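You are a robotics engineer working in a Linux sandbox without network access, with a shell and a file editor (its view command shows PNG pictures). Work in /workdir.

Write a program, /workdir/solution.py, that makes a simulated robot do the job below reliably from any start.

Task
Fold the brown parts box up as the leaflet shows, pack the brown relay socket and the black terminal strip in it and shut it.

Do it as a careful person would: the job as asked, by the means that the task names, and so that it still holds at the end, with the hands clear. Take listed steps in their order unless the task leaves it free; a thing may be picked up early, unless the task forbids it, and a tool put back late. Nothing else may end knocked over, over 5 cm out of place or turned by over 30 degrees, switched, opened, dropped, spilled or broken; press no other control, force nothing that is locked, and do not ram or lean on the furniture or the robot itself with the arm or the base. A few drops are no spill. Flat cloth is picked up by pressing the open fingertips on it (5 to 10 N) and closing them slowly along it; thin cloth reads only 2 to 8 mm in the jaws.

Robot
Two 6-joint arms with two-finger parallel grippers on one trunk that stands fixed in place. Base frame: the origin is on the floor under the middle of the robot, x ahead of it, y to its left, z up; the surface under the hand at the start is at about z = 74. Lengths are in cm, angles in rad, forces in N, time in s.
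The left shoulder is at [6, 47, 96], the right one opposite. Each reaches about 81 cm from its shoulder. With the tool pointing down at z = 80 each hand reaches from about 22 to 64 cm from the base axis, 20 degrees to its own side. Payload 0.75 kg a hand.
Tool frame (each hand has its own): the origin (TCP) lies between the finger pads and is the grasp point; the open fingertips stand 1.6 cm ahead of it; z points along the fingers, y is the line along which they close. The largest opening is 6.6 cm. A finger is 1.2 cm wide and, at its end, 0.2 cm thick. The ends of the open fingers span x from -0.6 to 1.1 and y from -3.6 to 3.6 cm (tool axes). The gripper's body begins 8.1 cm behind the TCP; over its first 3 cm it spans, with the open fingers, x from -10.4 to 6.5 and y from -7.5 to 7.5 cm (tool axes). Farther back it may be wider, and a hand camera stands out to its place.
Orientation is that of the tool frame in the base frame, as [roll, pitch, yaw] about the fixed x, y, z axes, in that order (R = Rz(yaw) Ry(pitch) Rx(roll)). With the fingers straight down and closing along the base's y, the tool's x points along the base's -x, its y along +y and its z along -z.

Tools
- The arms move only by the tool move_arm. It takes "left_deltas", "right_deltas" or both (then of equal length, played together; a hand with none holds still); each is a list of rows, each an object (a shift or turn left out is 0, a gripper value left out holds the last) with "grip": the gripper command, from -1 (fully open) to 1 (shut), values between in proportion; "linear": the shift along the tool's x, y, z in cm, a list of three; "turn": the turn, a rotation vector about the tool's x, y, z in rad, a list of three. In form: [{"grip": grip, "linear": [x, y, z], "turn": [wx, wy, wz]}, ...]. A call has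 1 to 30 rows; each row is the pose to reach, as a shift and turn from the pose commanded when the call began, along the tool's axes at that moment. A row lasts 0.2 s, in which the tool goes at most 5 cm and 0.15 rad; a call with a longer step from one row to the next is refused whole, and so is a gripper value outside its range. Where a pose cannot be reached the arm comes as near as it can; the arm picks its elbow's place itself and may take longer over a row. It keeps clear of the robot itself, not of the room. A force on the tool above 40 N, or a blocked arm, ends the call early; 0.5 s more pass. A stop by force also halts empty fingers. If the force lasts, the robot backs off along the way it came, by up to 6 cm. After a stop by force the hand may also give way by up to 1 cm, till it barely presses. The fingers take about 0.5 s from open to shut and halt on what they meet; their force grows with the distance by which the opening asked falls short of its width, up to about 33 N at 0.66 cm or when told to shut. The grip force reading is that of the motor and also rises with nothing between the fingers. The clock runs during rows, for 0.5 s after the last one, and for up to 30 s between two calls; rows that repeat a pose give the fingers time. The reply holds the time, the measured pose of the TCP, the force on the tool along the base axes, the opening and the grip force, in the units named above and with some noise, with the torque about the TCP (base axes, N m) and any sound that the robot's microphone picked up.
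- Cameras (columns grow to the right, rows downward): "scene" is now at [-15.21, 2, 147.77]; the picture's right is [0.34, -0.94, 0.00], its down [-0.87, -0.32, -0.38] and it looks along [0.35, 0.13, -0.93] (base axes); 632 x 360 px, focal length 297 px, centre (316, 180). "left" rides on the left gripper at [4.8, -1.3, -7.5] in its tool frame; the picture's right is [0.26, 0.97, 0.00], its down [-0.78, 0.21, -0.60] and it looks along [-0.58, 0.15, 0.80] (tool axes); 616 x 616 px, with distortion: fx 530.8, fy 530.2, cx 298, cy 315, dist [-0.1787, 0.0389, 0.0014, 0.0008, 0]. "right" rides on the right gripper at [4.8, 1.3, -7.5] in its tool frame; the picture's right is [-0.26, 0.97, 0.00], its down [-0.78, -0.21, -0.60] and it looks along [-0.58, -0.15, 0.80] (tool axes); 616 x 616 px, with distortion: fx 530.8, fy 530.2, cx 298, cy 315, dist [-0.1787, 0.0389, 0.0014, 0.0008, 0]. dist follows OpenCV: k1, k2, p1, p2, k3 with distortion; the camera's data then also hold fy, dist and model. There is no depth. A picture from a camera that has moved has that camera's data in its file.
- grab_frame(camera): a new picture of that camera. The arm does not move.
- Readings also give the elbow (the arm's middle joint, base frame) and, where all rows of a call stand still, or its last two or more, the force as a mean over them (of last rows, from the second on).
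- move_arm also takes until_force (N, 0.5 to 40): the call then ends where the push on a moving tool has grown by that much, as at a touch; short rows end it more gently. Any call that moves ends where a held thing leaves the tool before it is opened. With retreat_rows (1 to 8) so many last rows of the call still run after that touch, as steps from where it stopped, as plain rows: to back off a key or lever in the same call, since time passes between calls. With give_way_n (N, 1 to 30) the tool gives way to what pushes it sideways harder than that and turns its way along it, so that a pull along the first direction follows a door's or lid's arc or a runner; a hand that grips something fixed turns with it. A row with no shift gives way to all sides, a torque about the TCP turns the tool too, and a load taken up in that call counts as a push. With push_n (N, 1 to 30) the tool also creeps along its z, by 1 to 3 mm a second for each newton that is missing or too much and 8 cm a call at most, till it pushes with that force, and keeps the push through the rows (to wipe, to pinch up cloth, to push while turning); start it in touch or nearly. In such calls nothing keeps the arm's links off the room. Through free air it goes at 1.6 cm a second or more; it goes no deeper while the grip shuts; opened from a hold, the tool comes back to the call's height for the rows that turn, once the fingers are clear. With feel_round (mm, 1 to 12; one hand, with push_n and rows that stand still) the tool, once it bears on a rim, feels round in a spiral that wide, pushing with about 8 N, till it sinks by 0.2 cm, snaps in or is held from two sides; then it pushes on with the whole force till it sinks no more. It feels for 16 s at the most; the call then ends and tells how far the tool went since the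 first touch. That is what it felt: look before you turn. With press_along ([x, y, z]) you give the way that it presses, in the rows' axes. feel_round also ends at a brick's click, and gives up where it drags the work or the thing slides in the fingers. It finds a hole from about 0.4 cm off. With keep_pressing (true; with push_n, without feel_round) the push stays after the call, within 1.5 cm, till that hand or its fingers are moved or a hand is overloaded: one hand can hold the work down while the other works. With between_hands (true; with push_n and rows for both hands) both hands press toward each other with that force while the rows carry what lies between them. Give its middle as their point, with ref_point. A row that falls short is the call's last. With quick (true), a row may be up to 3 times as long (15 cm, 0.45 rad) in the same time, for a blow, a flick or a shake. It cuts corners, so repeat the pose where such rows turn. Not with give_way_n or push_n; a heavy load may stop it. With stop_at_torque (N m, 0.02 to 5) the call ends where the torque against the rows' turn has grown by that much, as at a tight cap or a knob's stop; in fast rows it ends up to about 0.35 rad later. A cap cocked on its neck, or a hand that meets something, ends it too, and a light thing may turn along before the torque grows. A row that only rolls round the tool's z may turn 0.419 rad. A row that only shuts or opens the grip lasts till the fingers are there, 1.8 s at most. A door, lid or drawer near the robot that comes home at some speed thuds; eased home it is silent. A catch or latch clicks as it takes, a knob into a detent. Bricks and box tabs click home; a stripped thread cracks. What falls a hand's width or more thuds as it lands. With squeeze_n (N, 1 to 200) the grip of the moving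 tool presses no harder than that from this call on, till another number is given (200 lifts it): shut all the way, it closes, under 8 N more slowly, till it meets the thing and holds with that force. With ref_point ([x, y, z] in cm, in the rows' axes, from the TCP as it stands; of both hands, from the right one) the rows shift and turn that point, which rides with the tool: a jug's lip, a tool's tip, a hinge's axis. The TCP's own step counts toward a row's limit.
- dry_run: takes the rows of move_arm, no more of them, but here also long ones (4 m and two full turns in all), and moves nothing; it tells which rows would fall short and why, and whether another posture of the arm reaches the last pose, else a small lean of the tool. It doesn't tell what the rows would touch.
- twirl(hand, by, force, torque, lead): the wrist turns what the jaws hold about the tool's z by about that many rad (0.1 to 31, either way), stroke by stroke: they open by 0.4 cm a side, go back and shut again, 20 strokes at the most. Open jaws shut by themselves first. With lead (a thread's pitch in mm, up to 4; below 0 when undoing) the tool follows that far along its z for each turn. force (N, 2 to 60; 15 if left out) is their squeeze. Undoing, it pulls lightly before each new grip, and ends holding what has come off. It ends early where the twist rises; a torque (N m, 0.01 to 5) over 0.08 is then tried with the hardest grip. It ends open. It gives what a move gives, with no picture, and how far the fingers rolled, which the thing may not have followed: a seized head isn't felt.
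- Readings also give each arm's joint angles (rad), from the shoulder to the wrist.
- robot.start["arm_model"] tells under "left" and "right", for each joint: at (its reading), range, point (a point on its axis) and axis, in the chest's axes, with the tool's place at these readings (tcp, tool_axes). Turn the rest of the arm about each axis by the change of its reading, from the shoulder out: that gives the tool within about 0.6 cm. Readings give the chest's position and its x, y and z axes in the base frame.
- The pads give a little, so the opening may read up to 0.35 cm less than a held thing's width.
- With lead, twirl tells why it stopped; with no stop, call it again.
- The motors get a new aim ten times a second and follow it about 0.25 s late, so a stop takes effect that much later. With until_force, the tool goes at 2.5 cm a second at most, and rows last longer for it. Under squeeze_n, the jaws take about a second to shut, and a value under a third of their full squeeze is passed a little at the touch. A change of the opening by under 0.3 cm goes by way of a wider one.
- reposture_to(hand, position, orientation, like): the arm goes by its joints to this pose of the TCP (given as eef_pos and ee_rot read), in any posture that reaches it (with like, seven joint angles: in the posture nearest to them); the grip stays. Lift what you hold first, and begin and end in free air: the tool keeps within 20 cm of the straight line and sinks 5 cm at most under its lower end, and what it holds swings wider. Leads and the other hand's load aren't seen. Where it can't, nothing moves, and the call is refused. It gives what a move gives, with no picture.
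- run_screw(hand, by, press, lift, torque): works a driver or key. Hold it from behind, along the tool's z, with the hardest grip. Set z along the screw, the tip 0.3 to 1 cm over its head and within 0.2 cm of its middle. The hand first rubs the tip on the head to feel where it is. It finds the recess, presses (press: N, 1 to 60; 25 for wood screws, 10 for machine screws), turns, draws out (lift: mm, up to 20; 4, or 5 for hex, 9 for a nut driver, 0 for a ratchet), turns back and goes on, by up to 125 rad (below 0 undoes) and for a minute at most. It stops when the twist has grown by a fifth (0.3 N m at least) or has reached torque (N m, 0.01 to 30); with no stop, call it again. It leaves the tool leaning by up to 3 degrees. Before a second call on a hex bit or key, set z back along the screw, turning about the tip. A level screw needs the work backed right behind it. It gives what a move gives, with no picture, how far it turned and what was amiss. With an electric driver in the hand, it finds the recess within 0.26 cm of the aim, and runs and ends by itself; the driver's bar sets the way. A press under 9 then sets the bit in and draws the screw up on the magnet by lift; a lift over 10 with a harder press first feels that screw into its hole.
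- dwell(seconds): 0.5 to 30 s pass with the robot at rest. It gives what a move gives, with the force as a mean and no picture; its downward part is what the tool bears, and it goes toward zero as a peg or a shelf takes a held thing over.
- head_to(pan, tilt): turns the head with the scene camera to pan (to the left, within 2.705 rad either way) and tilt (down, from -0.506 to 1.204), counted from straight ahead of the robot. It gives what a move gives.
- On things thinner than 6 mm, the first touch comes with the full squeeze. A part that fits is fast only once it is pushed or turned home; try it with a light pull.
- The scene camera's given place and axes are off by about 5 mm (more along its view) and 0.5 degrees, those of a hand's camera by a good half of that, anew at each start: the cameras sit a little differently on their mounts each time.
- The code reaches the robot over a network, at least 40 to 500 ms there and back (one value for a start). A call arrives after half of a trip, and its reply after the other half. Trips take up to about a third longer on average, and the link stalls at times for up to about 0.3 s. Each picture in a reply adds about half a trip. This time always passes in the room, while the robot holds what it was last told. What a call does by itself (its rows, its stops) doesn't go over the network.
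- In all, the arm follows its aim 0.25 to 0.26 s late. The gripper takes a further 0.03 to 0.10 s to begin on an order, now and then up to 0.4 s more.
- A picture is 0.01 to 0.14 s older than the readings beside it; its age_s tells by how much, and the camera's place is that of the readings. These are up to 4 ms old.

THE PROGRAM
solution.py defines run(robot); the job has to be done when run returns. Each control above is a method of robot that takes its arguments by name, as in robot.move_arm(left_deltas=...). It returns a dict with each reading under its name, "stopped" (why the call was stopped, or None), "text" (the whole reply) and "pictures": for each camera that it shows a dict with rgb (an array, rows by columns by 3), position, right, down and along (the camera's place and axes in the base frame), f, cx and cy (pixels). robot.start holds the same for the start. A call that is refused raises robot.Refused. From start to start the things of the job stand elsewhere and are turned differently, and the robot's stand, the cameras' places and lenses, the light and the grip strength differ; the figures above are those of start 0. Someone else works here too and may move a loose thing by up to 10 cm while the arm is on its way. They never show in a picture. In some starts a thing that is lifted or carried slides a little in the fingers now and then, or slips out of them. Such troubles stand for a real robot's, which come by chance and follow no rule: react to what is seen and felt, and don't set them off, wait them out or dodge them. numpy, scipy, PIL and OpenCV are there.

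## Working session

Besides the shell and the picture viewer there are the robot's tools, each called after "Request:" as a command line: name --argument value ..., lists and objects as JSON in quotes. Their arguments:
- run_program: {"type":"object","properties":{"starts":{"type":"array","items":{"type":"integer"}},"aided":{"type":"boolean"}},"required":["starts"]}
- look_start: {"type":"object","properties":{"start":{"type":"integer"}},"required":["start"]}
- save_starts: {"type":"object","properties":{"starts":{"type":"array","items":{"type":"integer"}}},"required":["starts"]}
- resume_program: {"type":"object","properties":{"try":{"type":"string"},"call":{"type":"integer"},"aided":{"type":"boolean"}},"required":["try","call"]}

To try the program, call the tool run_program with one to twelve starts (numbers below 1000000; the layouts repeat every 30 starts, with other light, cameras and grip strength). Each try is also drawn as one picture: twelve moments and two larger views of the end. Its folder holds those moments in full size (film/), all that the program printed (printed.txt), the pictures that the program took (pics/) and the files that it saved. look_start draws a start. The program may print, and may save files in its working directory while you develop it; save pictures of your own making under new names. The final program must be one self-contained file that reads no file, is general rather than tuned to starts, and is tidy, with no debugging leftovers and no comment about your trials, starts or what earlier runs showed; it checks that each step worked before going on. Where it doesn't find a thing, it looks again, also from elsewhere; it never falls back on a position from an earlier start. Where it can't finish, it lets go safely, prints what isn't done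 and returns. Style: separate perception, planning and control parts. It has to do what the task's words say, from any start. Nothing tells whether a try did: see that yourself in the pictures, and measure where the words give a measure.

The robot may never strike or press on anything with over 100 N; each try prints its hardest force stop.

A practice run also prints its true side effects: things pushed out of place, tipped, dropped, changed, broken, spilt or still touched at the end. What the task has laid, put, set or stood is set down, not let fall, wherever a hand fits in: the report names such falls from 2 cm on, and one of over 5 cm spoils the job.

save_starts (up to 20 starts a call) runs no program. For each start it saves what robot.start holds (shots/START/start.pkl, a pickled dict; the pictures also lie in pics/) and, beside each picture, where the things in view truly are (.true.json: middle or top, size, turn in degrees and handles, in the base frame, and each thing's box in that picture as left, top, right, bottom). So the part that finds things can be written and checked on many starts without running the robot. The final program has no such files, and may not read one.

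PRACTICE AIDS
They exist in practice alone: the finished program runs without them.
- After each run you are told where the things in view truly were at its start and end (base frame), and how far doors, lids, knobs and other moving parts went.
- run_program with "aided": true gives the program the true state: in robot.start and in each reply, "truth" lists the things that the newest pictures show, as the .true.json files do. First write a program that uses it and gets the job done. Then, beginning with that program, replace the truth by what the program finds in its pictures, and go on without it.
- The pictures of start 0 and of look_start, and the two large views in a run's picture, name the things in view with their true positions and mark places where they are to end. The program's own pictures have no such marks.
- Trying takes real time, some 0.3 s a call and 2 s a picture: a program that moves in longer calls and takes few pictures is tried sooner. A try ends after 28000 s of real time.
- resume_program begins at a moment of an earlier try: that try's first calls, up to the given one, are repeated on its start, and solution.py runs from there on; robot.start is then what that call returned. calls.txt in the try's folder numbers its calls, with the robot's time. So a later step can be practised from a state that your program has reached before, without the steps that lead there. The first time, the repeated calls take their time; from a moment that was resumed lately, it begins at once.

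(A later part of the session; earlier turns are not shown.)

Request:
run_program --starts '[150,151,152,153,154,155,156,157,158,166,168,186]'

```text
start 150: the program ran to its end; ended at 931 s after 370 calls; force stops 0; side effects: none; picture: runs/072_start150/film.png
truly, at the start (base frame, cm): brown parts box middle [29.7, -1.3, 74.1], turned 155.0 degrees; brown relay socket middle [28.6, 37.4, 75.9], turned 48.0 degrees; brown parts box inside top [29.6, -1.5, 74.3], turned 155.0 degrees; black terminal strip middle [35.5, 29.6, 75.9], turned 123.0 degrees; brown parts box left side middle [40.5, -6.4, 74.1], turned to -0.0 degrees (shut 90.0, open 0.0); brown parts box front wall middle [34.1, 8.1, 74.1], turned to -0.0 degrees (shut 90.0, open 0.0); brown parts box left front ear middle [44.8, 2.9, 74.1], turned to -0.0 degrees (shut 90.0, open 0.0); brown parts box wall top middle [35.4, 10.9, 74.1], turned to -0.0 degrees (shut 90.0, open 0.0); brown parts box back wall middle [25.3, -10.8, 74.1], turned to -0.0 degrees (shut 90.0, open 0.0); brown parts box inner wall middle [36.7, 13.7, 74.1], turned to -0.0 degrees (shut 90.0, open 0.0); brown parts box left back ear middle [36.1, -15.7, 74.1], turned to 0.0 degrees (shut 90.0, open 0.0); brown parts box right side middle [18.9, 3.7, 74.1], turned to -0.0 degrees (shut 90.0, open 0.0); brown parts box right front ear middle [23.2, 13.0, 74.1], turned to -0.0 degrees (shut 90.0, open 0.0); order board middle [32.3, 33.4, 74.5], turned 43.0 degrees; box leaflet middle [63.2, -6.5, 87.3], turned -81.0 degrees; brown parts box lid middle [21.1, -19.8, 74.1], turned to -0.0 degrees (shut 90.0, open 0.0)
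truly, at the end (base frame, cm): brown relay socket middle [39.0, -9.0, 75.2], turned 2.0 degrees; order board middle [32.3, 33.4, 74.5], turned 43.0 degrees; brown parts box back wall middle [35.6, -17.1, 76.9], turned to 87.9 degrees (shut 90.0, open 0.0); brown parts box lid middle [35.7, -10.0, 79.3], turned to 94.6 degrees (shut 90.0, open 0.0); brown parts box right side middle [26.6, -9.1, 76.9], turned to 90.2 degrees (shut 90.0, open 0.0)
truly, parts that move: brown parts box left side turns from 90 (shut) to 0 (open) degrees: -0 at the start, -0 to 158.5 on the way, 89.7 at the end; brown parts box front wall turns from 90 (shut) to 0 (open) degrees: -0 at the start, -0 to 91 on the way, 89.5 at the end; brown parts box left front ear turns from 90 (shut) to 0 (open) degrees: -0 at the start, -70.4 to 154.4 on the way, 89.6 at the end; brown parts box wall top turns from 90 (shut) to 0 (open) degrees: -0 at the start, -0.2 to 97.8 on the way, 93.8 at the end; brown parts box back wall turns from 90 (shut) to 0 (open) degrees: -0 at the start, -0.9 to 90.5 on the way, 87.9 at the end; brown parts box inner wall turns from 90 (shut) to 0 (open) degrees: -0 at the start, -0 to 109.9 on the way, 85.4 at the end; brown parts box left back ear turns from 90 (shut) to 0 (open) degrees: 0 at the start, -65.1 to 155.8 on the way, 89.5 at the end; brown parts box right side turns from 90 (shut) to 0 (open) degrees: -0 at the start, -0 to 157.7 on the way, 90.2 at the end
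raising a side: it has sprung flat again
The box is folded, packed and shut.

start 151: the program ran to its end; ended at 740 s after 372 calls; force stops 0; side effects: none; picture: runs/072_start151/film.png
truly, at the start (base frame, cm): brown parts box middle [38.9, -10.0, 74.1], turned 167.0 degrees; brown relay socket middle [40.9, 26.0, 75.9], turned -75.0 degrees; brown parts box inside top [38.9, -10.2, 74.3], turned 167.0 degrees; black terminal strip middle [30.6, 24.5, 75.9], turned 0.0 degrees; order board middle [35.5, 25.1, 74.5], turned -80.0 degrees; brown parts box inner wall middle [42.6, 6.1, 74.1], turned to -0.0 degrees (shut 90.0, open 0.0); brown parts box wall top middle [41.9, 3.1, 74.1], turned to -0.0 degrees (shut 90.0, open 0.0); brown parts box right front ear middle [29.6, 2.6, 74.1], turned to -0.0 degrees (shut 90.0, open 0.0); brown parts box right side middle [27.3, -7.3, 74.1], turned to -0.0 degrees (shut 90.0, open 0.0); brown parts box front wall middle [41.3, 0.1, 74.1], turned to -0.0 degrees (shut 90.0, open 0.0); brown parts box back wall middle [36.5, -20.2, 74.1], turned to -0.0 degrees (shut 90.0, open 0.0); brown parts box right back ear middle [25.0, -17.3, 74.1], turned to 0.0 degrees (shut 90.0, open 0.0); brown parts box left side middle [50.5, -12.7, 74.1], turned to -0.0 degrees (shut 90.0, open 0.0); brown parts box left front ear middle [52.8, -2.7, 74.1], turned to -0.0 degrees (shut 90.0, open 0.0); brown parts box left back ear middle [48.2, -22.7, 74.1], turned to 0.0 degrees (shut 90.0, open 0.0); brown parts box lid middle [34.3, -29.8, 74.1], turned to 0.0 degrees (shut 90.0, open 0.0)
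truly, at the end (base frame, cm): brown relay socket middle [39.3, -8.6, 75.2], turned 179.0 degrees; order board middle [35.5, 25.1, 74.5], turned -80.0 degrees; brown parts box lid middle [36.0, -9.6, 79.3], turned to 94.6 degrees (shut 90.0, open 0.0); folded blue t-shirt middle [40.2, 79.9, 76.9], turned -179.0 degrees; brown parts box right side middle [26.8, -8.6, 76.9], turned to 90.0 degrees (shut 90.0, open 0.0)
truly, parts that move: brown parts box inner wall turns from 90 (shut) to 0 (open) degrees: -0 at the start, -0 to 109.5 on the way, 85.1 at the end; brown parts box wall top turns from 90 (shut) to 0 (open) degrees: -0 at the start, -0.3 to 97.3 on the way, 94.2 at the end; brown parts box right front ear turns from 90 (shut) to 0 (open) degrees: -0 at the start, -73.8 to 150 on the way, 89.6 at the end; brown parts box right side turns from 90 (shut) to 0 (open) degrees: -0 at the start, -0 to 159.6 on the way, 90 at the end; brown parts box front wall turns from 90 (shut) to 0 (open) degrees: -0 at the start, -0.1 to 90.5 on the way, 89.5 at the end; brown parts box back wall turns from 90 (shut) to 0 (open) degrees: -0 at the start, -0.7 to 90.5 on the way, 87.9 at the end; brown parts box right back ear turns from 90 (shut) to 0 (open) degrees: 0 at the start, -64.9 to 150.3 on the way, 89.5 at the end; brown parts box left side turns from 90 (shut) to 0 (open) degrees: -0 at the start, -0 to 159.2 on the way, 89.8 at the end
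raising a side: it has sprung flat again
The box is folded, packed and shut.

start 152: the program ran to its end; ended at 799 s after 412 calls; force stops 1, the hardest at 40 N; side effects: none; picture: runs/072_start152/film.png
truly, at the start (base frame, cm): brown parts box middle [34.6, -11.5, 74.1], turned 168.0 degrees; brown relay socket middle [36.7, 15.9, 75.9], turned 139.0 degrees; brown parts box inside top [34.5, -11.7, 74.3], turned 168.0 degrees; black terminal strip middle [44.5, 22.9, 75.9], turned -146.0 degrees; brown parts box back wall middle [32.4, -21.7, 74.1], turned to -0.0 degrees (shut 90.0, open 0.0); brown parts box left side middle [46.2, -14.0, 74.1], turned to -0.0 degrees (shut 90.0, open 0.0); brown parts box left back ear middle [44.1, -24.0, 74.1], turned to 0.0 degrees (shut 90.0, open 0.0); order board middle [40.7, 19.7, 74.5], turned 134.0 degrees; brown parts box front wall middle [36.7, -1.3, 74.1], turned to -0.0 degrees (shut 90.0, open 0.0); brown parts box lid middle [30.3, -31.4, 74.1], turned to 0.0 degrees (shut 90.0, open 0.0); box leaflet middle [62.7, -15.3, 87.3], turned -84.0 degrees; brown parts box right side middle [22.9, -9.0, 74.1], turned to -0.0 degrees (shut 90.0, open 0.0); brown parts box left front ear middle [48.3, -4.0, 74.1], turned to -0.0 degrees (shut 90.0, open 0.0); brown parts box right back ear middle [20.8, -19.1, 74.1], turned to 0.0 degrees (shut 90.0, open 0.0); brown parts box left lid wing middle [40.8, -34.0, 74.1], turned to 0.0 degrees (shut 90.0, open 0.0); brown parts box inner wall middle [38.0, 4.7, 74.1], turned to -0.0 degrees (shut 90.0, open 0.0)
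truly, at the end (base frame, cm): black terminal strip middle [37.9, -8.6, 75.2], turned 89.0 degrees; order board middle [40.7, 19.7, 74.5], turned 134.0 degrees; brown parts box lid middle [35.1, -9.9, 79.3], turned to 94.8 degrees (shut 90.0, open 0.0); folded blue t-shirt middle [40.2, 79.9, 76.9], turned -179.0 degrees; brown parts box right side middle [25.9, -9.5, 76.9], turned to 89.8 degrees (shut 90.0, open 0.0)
truly, parts that move: brown parts box back wall turns from 90 (shut) to 0 (open) degrees: -0 at the start, -1.7 to 90.5 on the way, 87.9 at the end; brown parts box left side turns from 90 (shut) to 0 (open) degrees: -0 at the start, -0 to 159 on the way, 89.7 at the end; brown parts box left back ear turns from 90 (shut) to 0 (open) degrees: 0 at the start, -66 to 155.5 on the way, 89.5 at the end; brown parts box front wall turns from 90 (shut) to 0 (open) degrees: -0 at the start, -0.7 to 90.5 on the way, 89.5 at the end; brown parts box lid turns from 90 (shut) to 0 (open) degrees: 0 at the start, -0.5 to 94.8 on the way, 94.8 at the end; brown parts box right side turns from 90 (shut) to 0 (open) degrees: -0 at the start, -0 to 158.9 on the way, 89.8 at the end; brown parts box left front ear turns from 90 (shut) to 0 (open) degrees: -0 at the start, -72.2 to 155.3 on the way, 89.6 at the end; brown parts box right back ear turns from 90 (shut) to 0 (open) degrees: 0 at the start, -37 to 152.1 on the way, 89.5 at the end
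raising a side: it has sprung flat again
raising a side: a move ended early: stopped in row 6 (right hand): the force on the tool passed its limit at 40 N (the readings are from after the stop); the commanded pose is now the measured one
The box is folded, packed and shut.

start 153: the program ran to its end; ended at 829 s after 378 calls; force stops 0; side effects: none; picture: runs/072_start153/film.png
truly, at the start (base frame, cm): brown parts box middle [34.2, -14.2, 74.1], turned -167.0 degrees; brown relay socket middle [31.9, 18.7, 75.9], turned 102.0 degrees; brown parts box inside top [34.3, -14.4, 74.3], turned -167.0 degrees; black terminal strip middle [42.3, 19.8, 75.9], turned 177.0 degrees; order board middle [37.3, 19.5, 74.5], turned 97.0 degrees; brown parts box back wall middle [36.6, -24.4, 74.1], turned to -0.0 degrees (shut 90.0, open 0.0); brown parts box left side middle [45.8, -11.5, 74.1], turned to -0.0 degrees (shut 90.0, open 0.0); brown parts box left back ear middle [48.2, -21.5, 74.1], turned to 0.0 degrees (shut 90.0, open 0.0); brown parts box inner wall middle [30.4, 1.9, 74.1], turned to -0.0 degrees (shut 90.0, open 0.0); brown parts box left front ear middle [43.4, -1.5, 74.1], turned to -0.0 degrees (shut 90.0, open 0.0); brown parts box front wall middle [31.8, -4.1, 74.1], turned to -0.0 degrees (shut 90.0, open 0.0); brown parts box wall top middle [31.1, -1.1, 74.1], turned to -0.0 degrees (shut 90.0, open 0.0); brown parts box right side middle [22.6, -17.0, 74.1], turned to -0.0 degrees (shut 90.0, open 0.0); brown parts box right back ear middle [25.0, -27.0, 74.1], turned to 0.0 degrees (shut 90.0, open 0.0); brown parts box lid middle [38.9, -34.0, 74.1], turned to 0.0 degrees (shut 90.0, open 0.0); brown parts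 box left lid wing middle [49.5, -31.8, 74.1], turned to 0.0 degrees (shut 90.0, open 0.0)
truly, at the end (base frame, cm): black terminal strip middle [38.9, -8.4, 75.2], turned 91.0 degrees; order board middle [37.3, 19.5, 74.5], turned 97.0 degrees; brown parts box lid middle [35.6, -9.6, 79.4], turned to 94.5 degrees (shut 90.0, open 0.0); folded blue t-shirt middle [40.2, 79.9, 76.9], turned -179.0 degrees; brown parts box right side middle [26.4, -9.2, 76.9], turned to 90.2 degrees (shut 90.0, open 0.0)
truly, parts that move: brown parts box back wall turns from 90 (shut) to 0 (open) degrees: -0 at the start, -1.6 to 90.5 on the way, 87.8 at the end; brown parts box left side turns from 90 (shut) to 0 (open) degrees: -0 at the start, -0 to 158.9 on the way, 89.8 at the end; brown parts box left back ear turns from 90 (shut) to 0 (open) degrees: 0 at the start, -67 to 155.9 on the way, 89.5 at the end; brown parts box inner wall turns from 90 (shut) to 0 (open) degrees: -0 at the start, -0 to 109.7 on the way, 85.1 at the end; brown parts box left front ear turns from 90 (shut) to 0 (open) degrees: -0 at the start, -71.9 to 154.3 on the way, 89.6 at the end; brown parts box front wall turns from 90 (shut) to 0 (open) degrees: -0 at the start, -2.3 to 90.7 on the way, 89.5 at the end; brown parts box wall top turns from 90 (shut) to 0 (open) degrees: -0 at the start, -0.2 to 97.5 on the way, 94.2 at the end; brown parts box right side turns from 90 (shut) to 0 (open) degrees: -0 at the start, -0 to 157.8 on the way, 90.2 at the end
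turning the ears in: the box has been moved
The box is folded, packed and shut.

start 154: the program ran to its end; ended at 739 s after 370 calls; force stops 1, the hardest at 40 N; side effects: none; picture: runs/072_start154/film.png
truly, at the start (base frame, cm): brown parts box middle [31.4, -14.9, 74.1], turned 161.0 degrees; brown relay socket middle [31.9, 19.6, 75.9], turned 52.0 degrees; brown parts box inside top [31.3, -15.1, 74.3], turned 161.0 degrees; black terminal strip middle [39.4, 12.2, 75.9], turned 127.0 degrees; order board middle [35.9, 15.8, 74.5], turned 47.0 degrees; brown parts box inner wall middle [36.9, 0.7, 74.1], turned to -0.0 degrees (shut 90.0, open 0.0); brown parts box wall top middle [35.9, -2.1, 74.1], turned to -0.0 degrees (shut 90.0, open 0.0); brown parts box front wall middle [34.8, -5.1, 74.1], turned to -0.0 degrees (shut 90.0, open 0.0); brown parts box right front ear middle [23.5, -1.3, 74.1], turned to -0.0 degrees (shut 90.0, open 0.0); brown parts box left side middle [42.7, -18.8, 74.1], turned to -0.0 degrees (shut 90.0, open 0.0); brown parts box back wall middle [28.0, -24.8, 74.1], turned to -0.0 degrees (shut 90.0, open 0.0); brown parts box right side middle [20.2, -11.0, 74.1], turned to -0.0 degrees (shut 90.0, open 0.0); brown parts box left front ear middle [46.0, -9.2, 74.1], turned to -0.0 degrees (shut 90.0, open 0.0); brown parts box left back ear middle [39.3, -28.5, 74.1], turned to 0.0 degrees (shut 90.0, open 0.0); box leaflet middle [61.9, -18.3, 87.3], turned -91.0 degrees; brown parts box lid middle [24.7, -34.1, 74.1], turned to -0.0 degrees (shut 90.0, open 0.0)
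truly, at the end (base frame, cm): brown parts box middle [36.0, -8.8, 74.1], turned -179.0 degrees; brown relay socket middle [39.3, -8.2, 75.2], turned 4.0 degrees; order board middle [35.9, 15.7, 74.5], turned 47.0 degrees; folded blue t-shirt middle [40.2, 74.9, 76.9], turned -179.0 degrees; folded blue t-shirt middle [40.6, 74.3, 74.9], turned 179.0 degrees; brown parts box lid middle [36.0, -9.6, 79.3], turned to 94.8 degrees (shut 90.0, open 0.0); brown parts box right side middle [26.9, -9.0, 76.9], turned to 90.0 degrees (shut 90.0, open 0.0)
truly, parts that move: brown parts box inner wall turns from 90 (shut) to 0 (open) degrees: -0 at the start, -0 to 109.8 on the way, 85.8 at the end; brown parts box wall top turns from 90 (shut) to 0 (open) degrees: -0 at the start, -0.2 to 97 on the way, 93.4 at the end; brown parts box front wall turns from 90 (shut) to 0 (open) degrees: -0 at the start, -0.5 to 90.5 on the way, 89.5 at the end; brown parts box right front ear turns from 90 (shut) to 0 (open) degrees: -0 at the start, -72.9 to 147.8 on the way, 89.6 at the end; brown parts box left side turns from 90 (shut) to 0 (open) degrees: -0 at the start, -0 to 158.8 on the way, 89.7 at the end; brown parts box back wall turns from 90 (shut) to 0 (open) degrees: -0 at the start, -2.6 to 90.5 on the way, 87.9 at the end; brown parts box right side turns from 90 (shut) to 0 (open) degrees: -0 at the start, -0 to 159.3 on the way, 90 at the end; brown parts box left front ear turns from 90 (shut) to 0 (open) degrees: -0 at the start, -71.5 to 154.7 on the way, 89.6 at the end
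lining the blank up: a move ended early: stopped in row 4 (right hand): the force on the tool passed its limit at 40 N (the readings are from after the stop); the commanded pose is now the measured one
The box is folded, packed and shut.

start 155: the program ran to its end; ended at 916 s after 397 calls; force stops 0; side effects: none; picture: runs/072_start155/film.png
truly, at the start (base frame, cm): brown parts box middle [40.6, -14.4, 74.1], turned -149.0 degrees; brown relay socket middle [42.6, 21.6, 75.9], turned -143.0 degrees; brown parts box inside top [40.7, -14.5, 74.3], turned -149.0 degrees; black terminal strip middle [37.3, 30.6, 75.9], turned -68.0 degrees; brown parts box right front ear middle [25.1, -11.6, 74.1], turned to -0.0 degrees (shut 90.0, open 0.0); brown parts box wall top middle [33.7, -2.7, 74.1], turned to -0.0 degrees (shut 90.0, open 0.0); brown parts box front wall middle [35.3, -5.4, 74.1], turned to -0.0 degrees (shut 90.0, open 0.0); brown parts box inner wall middle [32.2, -0.1, 74.1], turned to -0.0 degrees (shut 90.0, open 0.0); brown parts box right side middle [30.3, -20.4, 74.1], turned to -0.0 degrees (shut 90.0, open 0.0); order board middle [39.6, 26.3, 74.5], turned -148.0 degrees; brown parts box left front ear middle [45.6, 0.5, 74.1], turned to -0.0 degrees (shut 90.0, open 0.0); brown parts box left side middle [50.9, -8.3, 74.1], turned to -0.0 degrees (shut 90.0, open 0.0); brown parts box right back ear middle [35.6, -29.3, 74.1], turned to 0.0 degrees (shut 90.0, open 0.0); brown parts box back wall middle [45.9, -23.3, 74.1], turned to -0.0 degrees (shut 90.0, open 0.0); brown parts box left back ear middle [56.1, -17.1, 74.1], turned to 0.0 degrees (shut 90.0, open 0.0); brown parts box right lid wing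 middle [41.8, -37.7, 74.1], turned to 0.0 degrees (shut 90.0, open 0.0)
truly, at the end (base frame, cm): brown relay socket middle [39.1, -9.1, 75.2], turned -178.0 degrees; order board middle [39.6, 26.3, 74.5], turned -148.0 degrees; brown parts box lid middle [35.9, -10.0, 79.3], turned to 94.8 degrees (shut 90.0, open 0.0); brown parts box right side middle [26.7, -9.5, 76.9], turned to 89.9 degrees (shut 90.0, open 0.0)
truly, parts that move: brown parts box right front ear turns from 90 (shut) to 0 (open) degrees: -0 at the start, -68.8 to 148.4 on the way, 89.6 at the end; brown parts box wall top turns from 90 (shut) to 0 (open) degrees: -0 at the start, -0.1 to 97.1 on the way, 94.8 at the end; brown parts box front wall turns from 90 (shut) to 0 (open) degrees: -0 at the start, -1.4 to 90.5 on the way, 89.5 at the end; brown parts box inner wall turns from 90 (shut) to 0 (open) degrees: -0 at the start, -0 to 109.6 on the way, 84.5 at the end; brown parts box right side turns from 90 (shut) to 0 (open) degrees: -0 at the start, -0 to 158 on the way, 89.9 at the end; brown parts box left front ear turns from 90 (shut) to 0 (open) degrees: -0 at the start, -69.5 to 153.6 on the way, 89.6 at the end; brown parts box left side turns from 90 (shut) to 0 (open) degrees: -0 at the start, -0 to 158.2 on the way, 89.8 at the end; brown parts box right back ear turns from 90 (shut) to 0 (open) degrees: 0 at the start, -35.4 to 152.2 on the way, 89.5 at the end
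raising a side: it has sprung flat again
The box is folded, packed and shut.

start 156: the program ran to its end; ended at 817 s after 374 calls; force stops 0; side effects: none; picture: runs/072_start156/film.png
truly, at the start (base frame, cm): brown parts box middle [43.2, -24.5, 74.1], turned -165.0 degrees; brown relay socket middle [39.6, 6.3, 75.9], turned 136.0 degrees; brown parts box inside top [43.3, -24.6, 74.3], turned -165.0 degrees; black terminal strip middle [47.7, 12.9, 75.9], turned -149.0 degrees; order board middle [43.8, 9.9, 74.5], turned 131.0 degrees; brown parts box back wall middle [46.0, -34.5, 74.1], turned to -0.0 degrees (shut 90.0, open 0.0); brown parts box right back ear middle [34.4, -37.5, 74.1], turned to 0.0 degrees (shut 90.0, open 0.0); brown parts box lid middle [48.5, -44.1, 74.1], turned to 0.0 degrees (shut 90.0, open 0.0); brown parts box right side middle [31.7, -27.6, 74.1], turned to -0.0 degrees (shut 90.0, open 0.0); brown parts box right lid wing middle [38.2, -47.2, 74.1], turned to 0.0 degrees (shut 90.0, open 0.0); brown parts box left back ear middle [57.4, -31.3, 74.1], turned to 0.0 degrees (shut 90.0, open 0.0); brown parts box inner wall middle [38.9, -8.5, 74.1], turned to -0.0 degrees (shut 90.0, open 0.0); brown parts box left side middle [54.7, -21.4, 74.1], turned to -0.0 degrees (shut 90.0, open 0.0); brown parts box left lid wing middle [59.1, -41.6, 74.1], turned to 0.0 degrees (shut 90.0, open 0.0); brown parts box wall top middle [39.7, -11.4, 74.1], turned to -0.0 degrees (shut 90.0, open 0.0); brown parts box front wall middle [40.5, -14.4, 74.1], turned to -0.0 degrees (shut 90.0, open 0.0)
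truly, at the end (base frame, cm): black terminal strip middle [38.3, -11.5, 75.2], turned 88.0 degrees; folded blue t-shirt middle [45.2, 69.9, 76.9], turned -179.0 degrees; folded blue t-shirt middle [45.6, 69.3, 74.9], turned 179.0 degrees; brown parts box lid middle [35.2, -12.4, 79.3], turned to 94.8 degrees (shut 90.0, open 0.0); brown parts box right side middle [26.1, -11.9, 76.9], turned to 90.3 degrees (shut 90.0, open 0.0)
truly, parts that move: brown parts box back wall turns from 90 (shut) to 0 (open) degrees: -0 at the start, -1.2 to 90.5 on the way, 87.9 at the end; brown parts box right back ear turns from 90 (shut) to 0 (open) degrees: 0 at the start, -63.2 to 156.8 on the way, 89.5 at the end; brown parts box lid turns from 90 (shut) to 0 (open) degrees: 0 at the start, -0.4 to 94.8 on the way, 94.8 at the end; brown parts box right side turns from 90 (shut) to 0 (open) degrees: -0 at the start, -0 to 159 on the way, 90.3 at the end; brown parts box right lid wing turns from 90 (shut) to 0 (open) degrees: 0 at the start, -0.1 to 154.8 on the way, 92.2 at the end; brown parts box left back ear turns from 90 (shut) to 0 (open) degrees: 0 at the start, -65.8 to 154.5 on the way, 89.5 at the end; brown parts box inner wall turns from 90 (shut) to 0 (open) degrees: -0 at the start, -0 to 110.1 on the way, 86.4 at the end; brown parts box left side turns from 90 (shut) to 0 (open) degrees: -0 at the start, -0 to 158.7 on the way, 89.7 at the end
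The box is folded, packed and shut.

start 157: the program ran to its end; ended at 814 s after 390 calls; force stops 0; side effects: none; picture: runs/072_start157/film.png
truly, at the start (base frame, cm): brown parts box middle [41.4, -9.9, 74.1], turned 169.0 degrees; brown relay socket middle [49.5, 32.6, 75.9], turned -3.0 degrees; brown parts box inside top [41.3, -10.0, 74.3], turned 169.0 degrees; black terminal strip middle [47.8, 22.3, 75.9], turned 72.0 degrees; brown parts box right side middle [29.7, -7.6, 74.1], turned to -0.0 degrees (shut 90.0, open 0.0); brown parts box right back ear middle [27.8, -17.7, 74.1], turned to 0.0 degrees (shut 90.0, open 0.0); brown parts box back wall middle [39.4, -20.1, 74.1], turned to -0.0 degrees (shut 90.0, open 0.0); brown parts box right front ear middle [31.6, 2.4, 74.1], turned to -0.0 degrees (shut 90.0, open 0.0); brown parts box front wall middle [43.3, 0.4, 74.1], turned to -0.0 degrees (shut 90.0, open 0.0); brown parts box right lid wing middle [26.9, -28.1, 74.1], turned to 0.0 degrees (shut 90.0, open 0.0); brown parts box wall top middle [43.9, 3.4, 74.1], turned to -0.0 degrees (shut 90.0, open 0.0); brown parts box lid middle [37.6, -29.8, 74.1], turned to 0.0 degrees (shut 90.0, open 0.0); brown parts box left side middle [53.1, -12.1, 74.1], turned to -0.0 degrees (shut 90.0, open 0.0); brown parts box left back ear middle [51.2, -22.2, 74.1], turned to 0.0 degrees (shut 90.0, open 0.0); brown parts box inner wall middle [44.5, 6.4, 74.1], turned to -0.0 degrees (shut 90.0, open 0.0); brown parts box left front ear middle [55.0, -2.0, 74.1], turned to -0.0 degrees (shut 90.0, open 0.0)
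truly, at the end (base frame, cm): brown relay socket middle [39.9, -8.3, 75.2], turned -85.0 degrees; order board middle [48.8, 27.2, 74.5], turned -8.0 degrees; brown parts box lid middle [36.9, -9.9, 79.3], turned to 94.7 degrees (shut 90.0, open 0.0); brown parts box right side middle [27.7, -9.5, 76.9], turned to 89.9 degrees (shut 90.0, open 0.0)
truly, parts that move: brown parts box right side turns from 90 (shut) to 0 (open) degrees: -0 at the start, -0 to 159.3 on the way, 89.9 at the end; brown parts box right back ear turns from 90 (shut) to 0 (open) degrees: 0 at the start, -36.8 to 154.4 on the way, 89.5 at the end; brown parts box back wall turns from 90 (shut) to 0 (open) degrees: -0 at the start, -1.6 to 90.5 on the way, 87.8 at the end; brown parts box right front ear turns from 90 (shut) to 0 (open) degrees: -0 at the start, -72.9 to 148.1 on the way, 89.6 at the end; brown parts box front wall turns from 90 (shut) to 0 (open) degrees: -0 at the start, -0.3 to 90.5 on the way, 89.5 at the end; brown parts box right lid wing turns from 90 (shut) to 0 (open) degrees: 0 at the start, 0 to 150.7 on the way, 89.8 at the end; brown parts box wall top turns from 90 (shut) to 0 (open) degrees: -0 at the start, -0.3 to 97.1 on the way, 94.4 at the end; brown parts box lid turns from 90 (shut) to 0 (open) degrees: 0 at the start, -0.4 to 94.7 on the way, 94.7 at the end
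raising a side: it has sprung flat again
The box is folded, packed and shut.

start 158: the program ran to its end; ended at 833 s after 412 calls; force stops 0; side effects: none; picture: runs/072_start158/film.png
truly, at the start (base frame, cm): brown parts box middle [28.9, -5.2, 74.1], turned 157.0 degrees; brown relay socket middle [42.3, 22.4, 75.9], turned -177.0 degrees; brown parts box inside top [28.8, -5.4, 74.3], turned 157.0 degrees; black terminal strip middle [42.9, 32.8, 75.9], turned -102.0 degrees; brown parts box left side middle [39.9, -9.9, 74.1], turned to -0.0 degrees (shut 90.0, open 0.0); brown parts box front wall middle [32.9, 4.4, 74.1], turned to -0.0 degrees (shut 90.0, open 0.0); brown parts box left front ear middle [43.8, -0.4, 74.1], turned to -0.0 degrees (shut 90.0, open 0.0); brown parts box back wall middle [24.8, -14.8, 74.1], turned to -0.0 degrees (shut 90.0, open 0.0); brown parts box left back ear middle [35.8, -19.3, 74.1], turned to 0.0 degrees (shut 90.0, open 0.0); brown parts box wall top middle [34.1, 7.2, 74.1], turned to -0.0 degrees (shut 90.0, open 0.0); brown parts box inner wall middle [35.3, 10.0, 74.1], turned to -0.0 degrees (shut 90.0, open 0.0); brown parts box right front ear middle [21.9, 8.8, 74.1], turned to -0.0 degrees (shut 90.0, open 0.0); order board middle [42.5, 27.9, 74.5], turned 178.0 degrees; brown parts box lid middle [21.0, -24.0, 74.1], turned to -0.0 degrees (shut 90.0, open 0.0); brown parts box left lid wing middle [30.8, -28.5, 74.1], turned to 0.0 degrees (shut 90.0, open 0.0); box leaflet middle [65.1, -4.2, 87.3], turned -89.0 degrees
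truly, at the end (base frame, cm): black terminal strip middle [38.0, -9.2, 75.2], turned -176.0 degrees; order board middle [42.5, 27.9, 74.5], turned 178.0 degrees; brown parts box back wall middle [35.0, -17.4, 76.9], turned to 87.9 degrees (shut 90.0, open 0.0); brown parts box lid middle [34.9, -10.4, 79.3], turned to 94.8 degrees (shut 90.0, open 0.0); brown parts box right side middle [25.8, -9.8, 76.9], turned to 89.9 degrees (shut 90.0, open 0.0)
truly, parts that move: brown parts box left side turns from 90 (shut) to 0 (open) degrees: -0 at the start, -0 to 158.3 on the way, 89.8 at the end; brown parts box front wall turns from 90 (shut) to 0 (open) degrees: -0 at the start, -1.7 to 90.5 on the way, 89.5 at the end; brown parts box left front ear turns from 90 (shut) to 0 (open) degrees: -0 at the start, -69.7 to 154.7 on the way, 89.6 at the end; brown parts box back wall turns from 90 (shut) to 0 (open) degrees: -0 at the start, -1.6 to 90.5 on the way, 87.9 at the end; brown parts box left back ear turns from 90 (shut) to 0 (open) degrees: 0 at the start, -64.3 to 152.5 on the way, 89.5 at the end; brown parts box wall top turns from 90 (shut) to 0 (open) degrees: -0 at the start, -0.2 to 97.1 on the way, 94.1 at the end; brown parts box inner wall turns from 90 (shut) to 0 (open) degrees: -0 at the start, -0 to 109.4 on the way, 85.1 at the end; brown parts box right front ear turns from 90 (shut) to 0 (open) degrees: -0 at the start, -68.3 to 150.4 on the way, 89.6 at the end
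raising a side: it has sprung flat again
raising a side: it has sprung flat again
The box is folded, packed and shut.

start 166: the program ran to its end; ended at 892 s after 398 calls; force stops 0; side effects: none; picture: runs/072_start166/film.png
truly, at the start (base frame, cm): brown parts box middle [40.3, -22.3, 74.1], turned 158.0 degrees; brown relay socket middle [56.3, 16.4, 75.9], turned -91.0 degrees; brown parts box inside top [40.2, -22.5, 74.3], turned 158.0 degrees; black terminal strip middle [46.0, 17.8, 75.9], turned -16.0 degrees; folded blue t-shirt middle [45.2, 69.9, 76.9], turned -179.0 degrees; folded blue t-shirt middle [45.6, 69.3, 74.9], turned 179.0 degrees; brown parts box right side middle [29.2, -17.9, 74.1], turned to -0.0 degrees (shut 90.0, open 0.0); brown parts box right front ear middle [33.1, -8.4, 74.1], turned to -0.0 degrees (shut 90.0, open 0.0); brown parts box right back ear middle [25.4, -27.4, 74.1], turned to 0.0 degrees (shut 90.0, open 0.0); brown parts box front wall middle [44.2, -12.7, 74.1], turned to -0.0 degrees (shut 90.0, open 0.0); brown parts box wall top middle [45.3, -9.8, 74.1], turned to -0.0 degrees (shut 90.0, open 0.0); brown parts box back wall middle [36.3, -32.0, 74.1], turned to -0.0 degrees (shut 90.0, open 0.0); brown parts box inner wall middle [46.5, -7.0, 74.1], turned to -0.0 degrees (shut 90.0, open 0.0); brown parts box left side middle [51.3, -26.8, 74.1], turned to -0.0 degrees (shut 90.0, open 0.0); brown parts box right lid wing middle [22.5, -37.4, 74.1], turned to 0.0 degrees (shut 90.0, open 0.0); brown parts box left front ear middle [55.1, -17.3, 74.1], turned to -0.0 degrees (shut 90.0, open 0.0)
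truly, at the end (base frame, cm): brown relay socket middle [38.3, -9.0, 75.2], turned -178.0 degrees; folded blue t-shirt middle [45.2, 69.9, 76.9], turned -179.0 degrees; folded blue t-shirt middle [45.6, 69.3, 74.9], turned 179.0 degrees; brown parts box lid middle [35.1, -9.9, 79.3], turned to 94.5 degrees (shut 90.0, open 0.0); brown parts box right side middle [26.0, -9.6, 76.9], turned to 90.1 degrees (shut 90.0, open 0.0)
truly, parts that move: brown parts box right side turns from 90 (shut) to 0 (open) degrees: -0 at the start, -0 to 157.9 on the way, 90.1 at the end; brown parts box right front ear turns from 90 (shut) to 0 (open) degrees: -0 at the start, -68.6 to 149 on the way, 89.6 at the end; brown parts box right back ear turns from 90 (shut) to 0 (open) degrees: 0 at the start, -63.5 to 150.6 on the way, 89.9 at the end; brown parts box front wall turns from 90 (shut) to 0 (open) degrees: -0 at the start, -0.1 to 90.5 on the way, 89.5 at the end; brown parts box wall top turns from 90 (shut) to 0 (open) degrees: -0 at the start, -0.2 to 97.9 on the way, 92.4 at the end; brown parts box back wall turns from 90 (shut) to 0 (open) degrees: -0 at the start, -1.6 to 90.5 on the way, 87.9 at the end; brown parts box inner wall turns from 90 (shut) to 0 (open) degrees: -0 at the start, -0 to 109.6 on the way, 86.9 at the end; brown parts box left side turns from 90 (shut) to 0 (open) degrees: -0 at the start, -0 to 158.8 on the way, 89.7 at the end
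lining the blank up: a move ended early: out of reach
packing a part: the part has been moved
The box is folded, packed and shut.

start 168: the program ran to its end; ended at 882 s after 387 calls; force stops 0; side effects: none; picture: runs/072_start168/film.png
truly, at the start (base frame, cm): brown parts box middle [29.1, -6.0, 74.1], turned -147.0 degrees; brown relay socket middle [35.1, 24.2, 75.9], turned 98.0 degrees; brown parts box inside top [29.2, -6.1, 74.3], turned -147.0 degrees; black terminal strip middle [45.5, 24.6, 75.9], turned 173.0 degrees; brown parts box back wall middle [34.7, -14.7, 74.1], turned to -0.0 degrees (shut 90.0, open 0.0); brown parts box left back ear middle [44.6, -8.2, 74.1], turned to 0.0 degrees (shut 90.0, open 0.0); brown parts box left side middle [39.1, 0.5, 74.1], turned to -0.0 degrees (shut 90.0, open 0.0); brown parts box lid middle [40.0, -23.1, 74.1], turned to 0.0 degrees (shut 90.0, open 0.0); brown parts box right back ear middle [24.6, -21.0, 74.1], turned to 0.0 degrees (shut 90.0, open 0.0); brown parts box right side middle [19.0, -12.4, 74.1], turned to -0.0 degrees (shut 90.0, open 0.0); brown parts box front wall middle [23.5, 2.8, 74.1], turned to -0.0 degrees (shut 90.0, open 0.0); brown parts box left lid wing middle [49.3, -17.5, 74.1], turned to 0.0 degrees (shut 90.0, open 0.0); brown parts box left front ear middle [33.6, 9.1, 74.1], turned to -0.0 degrees (shut 90.0, open 0.0); brown parts box right lid wing middle [31.1, -29.2, 74.1], turned to 0.0 degrees (shut 90.0, open 0.0); order board middle [40.6, 24.6, 74.5], turned 93.0 degrees; brown parts box wall top middle [21.8, 5.4, 74.1], turned to -0.0 degrees (shut 90.0, open 0.0)
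truly, at the end (base frame, cm): black terminal strip middle [40.0, -8.6, 75.2], turned 90.0 degrees; order board middle [40.4, 24.0, 74.5], turned 92.0 degrees; brown parts box lid middle [36.6, -9.8, 79.3], turned to 94.8 degrees (shut 90.0, open 0.0); brown parts box right side middle [27.5, -9.3, 76.9], turned to 90.0 degrees (shut 90.0, open 0.0)
truly, parts that move: brown parts box back wall turns from 90 (shut) to 0 (open) degrees: -0 at the start, -0.7 to 90.5 on the way, 87.9 at the end; brown parts box left back ear turns from 90 (shut) to 0 (open) degrees: 0 at the start, -65.3 to 154.7 on the way, 89.5 at the end; brown parts box left side turns from 90 (shut) to 0 (open) degrees: -0 at the start, -0 to 159 on the way, 89.8 at the end; brown parts box lid turns from 90 (shut) to 0 (open) degrees: 0 at the start, -0.5 to 94.8 on the way, 94.8 at the end; brown parts box right back ear turns from 90 (shut) to 0 (open) degrees: 0 at the start, -64.6 to 153.5 on the way, 89.5 at the end; brown parts box right side turns from 90 (shut) to 0 (open) degrees: -0 at the start, -0 to 159.3 on the way, 90 at the end; brown parts box front wall turns from 90 (shut) to 0 (open) degrees: -0 at the start, -0.7 to 90.5 on the way, 89.5 at the end; brown parts box left lid wing turns from 90 (shut) to 0 (open) degrees: 0 at the start, -0.3 to 154.9 on the way, 92 at the end
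lining the blank up: the left hand cannot reach
The box is folded, packed and shut.

start 186: the program ran to its end; ended at 783 s after 363 calls; force stops 0; side effects: none; picture: runs/072_start186/film.png
truly, at the start (base frame, cm): brown parts box middle [43.2, -24.5, 74.1], turned -165.0 degrees; brown relay socket middle [39.6, 6.3, 75.9], turned 136.0 degrees; brown parts box inside top [43.3, -24.6, 74.3], turned -165.0 degrees; black terminal strip middle [47.7, 12.9, 75.9], turned -149.0 degrees; brown parts box right side middle [31.7, -27.6, 74.1], turned to -0.0 degrees (shut 90.0, open 0.0); brown parts box front wall middle [40.5, -14.4, 74.1], turned to -0.0 degrees (shut 90.0, open 0.0); brown parts box right front ear middle [29.1, -17.7, 74.1], turned to -0.0 degrees (shut 90.0, open 0.0); brown parts box back wall middle [46.0, -34.5, 74.1], turned to -0.0 degrees (shut 90.0, open 0.0); brown parts box right back ear middle [34.4, -37.5, 74.1], turned to 0.0 degrees (shut 90.0, open 0.0); brown parts box wall top middle [39.7, -11.4, 74.1], turned to -0.0 degrees (shut 90.0, open 0.0); order board middle [43.8, 9.9, 74.5], turned 131.0 degrees; brown parts box inner wall middle [38.9, -8.5, 74.1], turned to -0.0 degrees (shut 90.0, open 0.0); brown parts box left side middle [54.7, -21.4, 74.1], turned to -0.0 degrees (shut 90.0, open 0.0); brown parts box left front ear middle [52.0, -11.5, 74.1], turned to -0.0 degrees (shut 90.0, open 0.0); brown parts box left back ear middle [57.4, -31.3, 74.1], turned to 0.0 degrees (shut 90.0, open 0.0); brown parts box lid middle [48.5, -44.1, 74.1], turned to 0.0 degrees (shut 90.0, open 0.0)
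truly, at the end (base frame, cm): black terminal strip middle [38.3, -11.6, 75.2], turned 91.0 degrees; folded blue t-shirt middle [45.2, 69.9, 76.9], turned -179.0 degrees; folded blue t-shirt middle [45.6, 69.3, 74.9], turned 179.0 degrees; brown parts box lid middle [34.8, -12.5, 79.3], turned to 94.8 degrees (shut 90.0, open 0.0); brown parts box right side middle [25.7, -11.9, 76.9], turned to 90.4 degrees (shut 90.0, open 0.0)
truly, parts that move: brown parts box right side turns from 90 (shut) to 0 (open) degrees: -0 at the start, -0 to 159.3 on the way, 90.4 at the end; brown parts box front wall turns from 90 (shut) to 0 (open) degrees: -0 at the start, -0.1 to 90.6 on the way, 89.5 at the end; brown parts box right front ear turns from 90 (shut) to 0 (open) degrees: -0 at the start, -68.3 to 148.5 on the way, 89.6 at the end; brown parts box back wall turns from 90 (shut) to 0 (open) degrees: -0 at the start, -1.3 to 90.5 on the way, 87.9 at the end; brown parts box right back ear turns from 90 (shut) to 0 (open) degrees: 0 at the start, -65.5 to 151.9 on the way, 89.5 at the end; brown parts box wall top turns from 90 (shut) to 0 (open) degrees: -0 at the start, -0.1 to 97.6 on the way, 91.3 at the end; brown parts box inner wall turns from 90 (shut) to 0 (open) degrees: -0 at the start, -0 to 109.6 on the way, 88.6 at the end; brown parts box left side turns from 90 (shut) to 0 (open) degrees: -0 at the start, -0 to 159 on the way, 89.7 at the end
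The box is folded, packed and shut.
```

```bash
cd /workdir; cat tmp/ends.py; python3 tmp/ends.py 072; ls runs | grep 071; cmp solution.py runs/072_start150/solution.py && cmp solution.py old/final_c.py && echo same
```

```text
import sys; sys.path.insert(0,'/workdir/dev')
from st import *
from PIL import Image
def cropf(f,point,hw=(42,52),k=3):
    pic=json.load(open(f[:-4]+'.json')); pic['rgb']=np.array(Image.open(f).convert('RGB'))
    c=View('scene',pic,np.ones(3,np.float32)).project(np.array([point],float))[0].astype(int)
    im=(255*(pic['rgb']/255.)**0.6)[c[1]-hw[0]:c[1]+hw[0],c[0]-hw[1]:c[0]+hw[1]]
    return cv2.resize(im,None,fx=k,fy=k,interpolation=cv2.INTER_CUBIC)
ims=[];tags=[]
for d in sorted(glob.glob(f'/workdir/runs/{sys.argv[1]}_start*')):
    fs=sorted(glob.glob(d+'/pics/*.png'),key=lambda x:int(os.path.basename(x).split('_')[0]))
    lastleft=max(i for i,f in enumerate(fs) if f.endswith('_left.png'))
    ims+=[cropf(fs[lastleft+1],(35.7,-11,78)),cropf(fs[-1],(35.7,-11,78))]; tags+=[d[-3:]+' packed',d[-3:]+' end']
montage(ims,6,tags)
same
```

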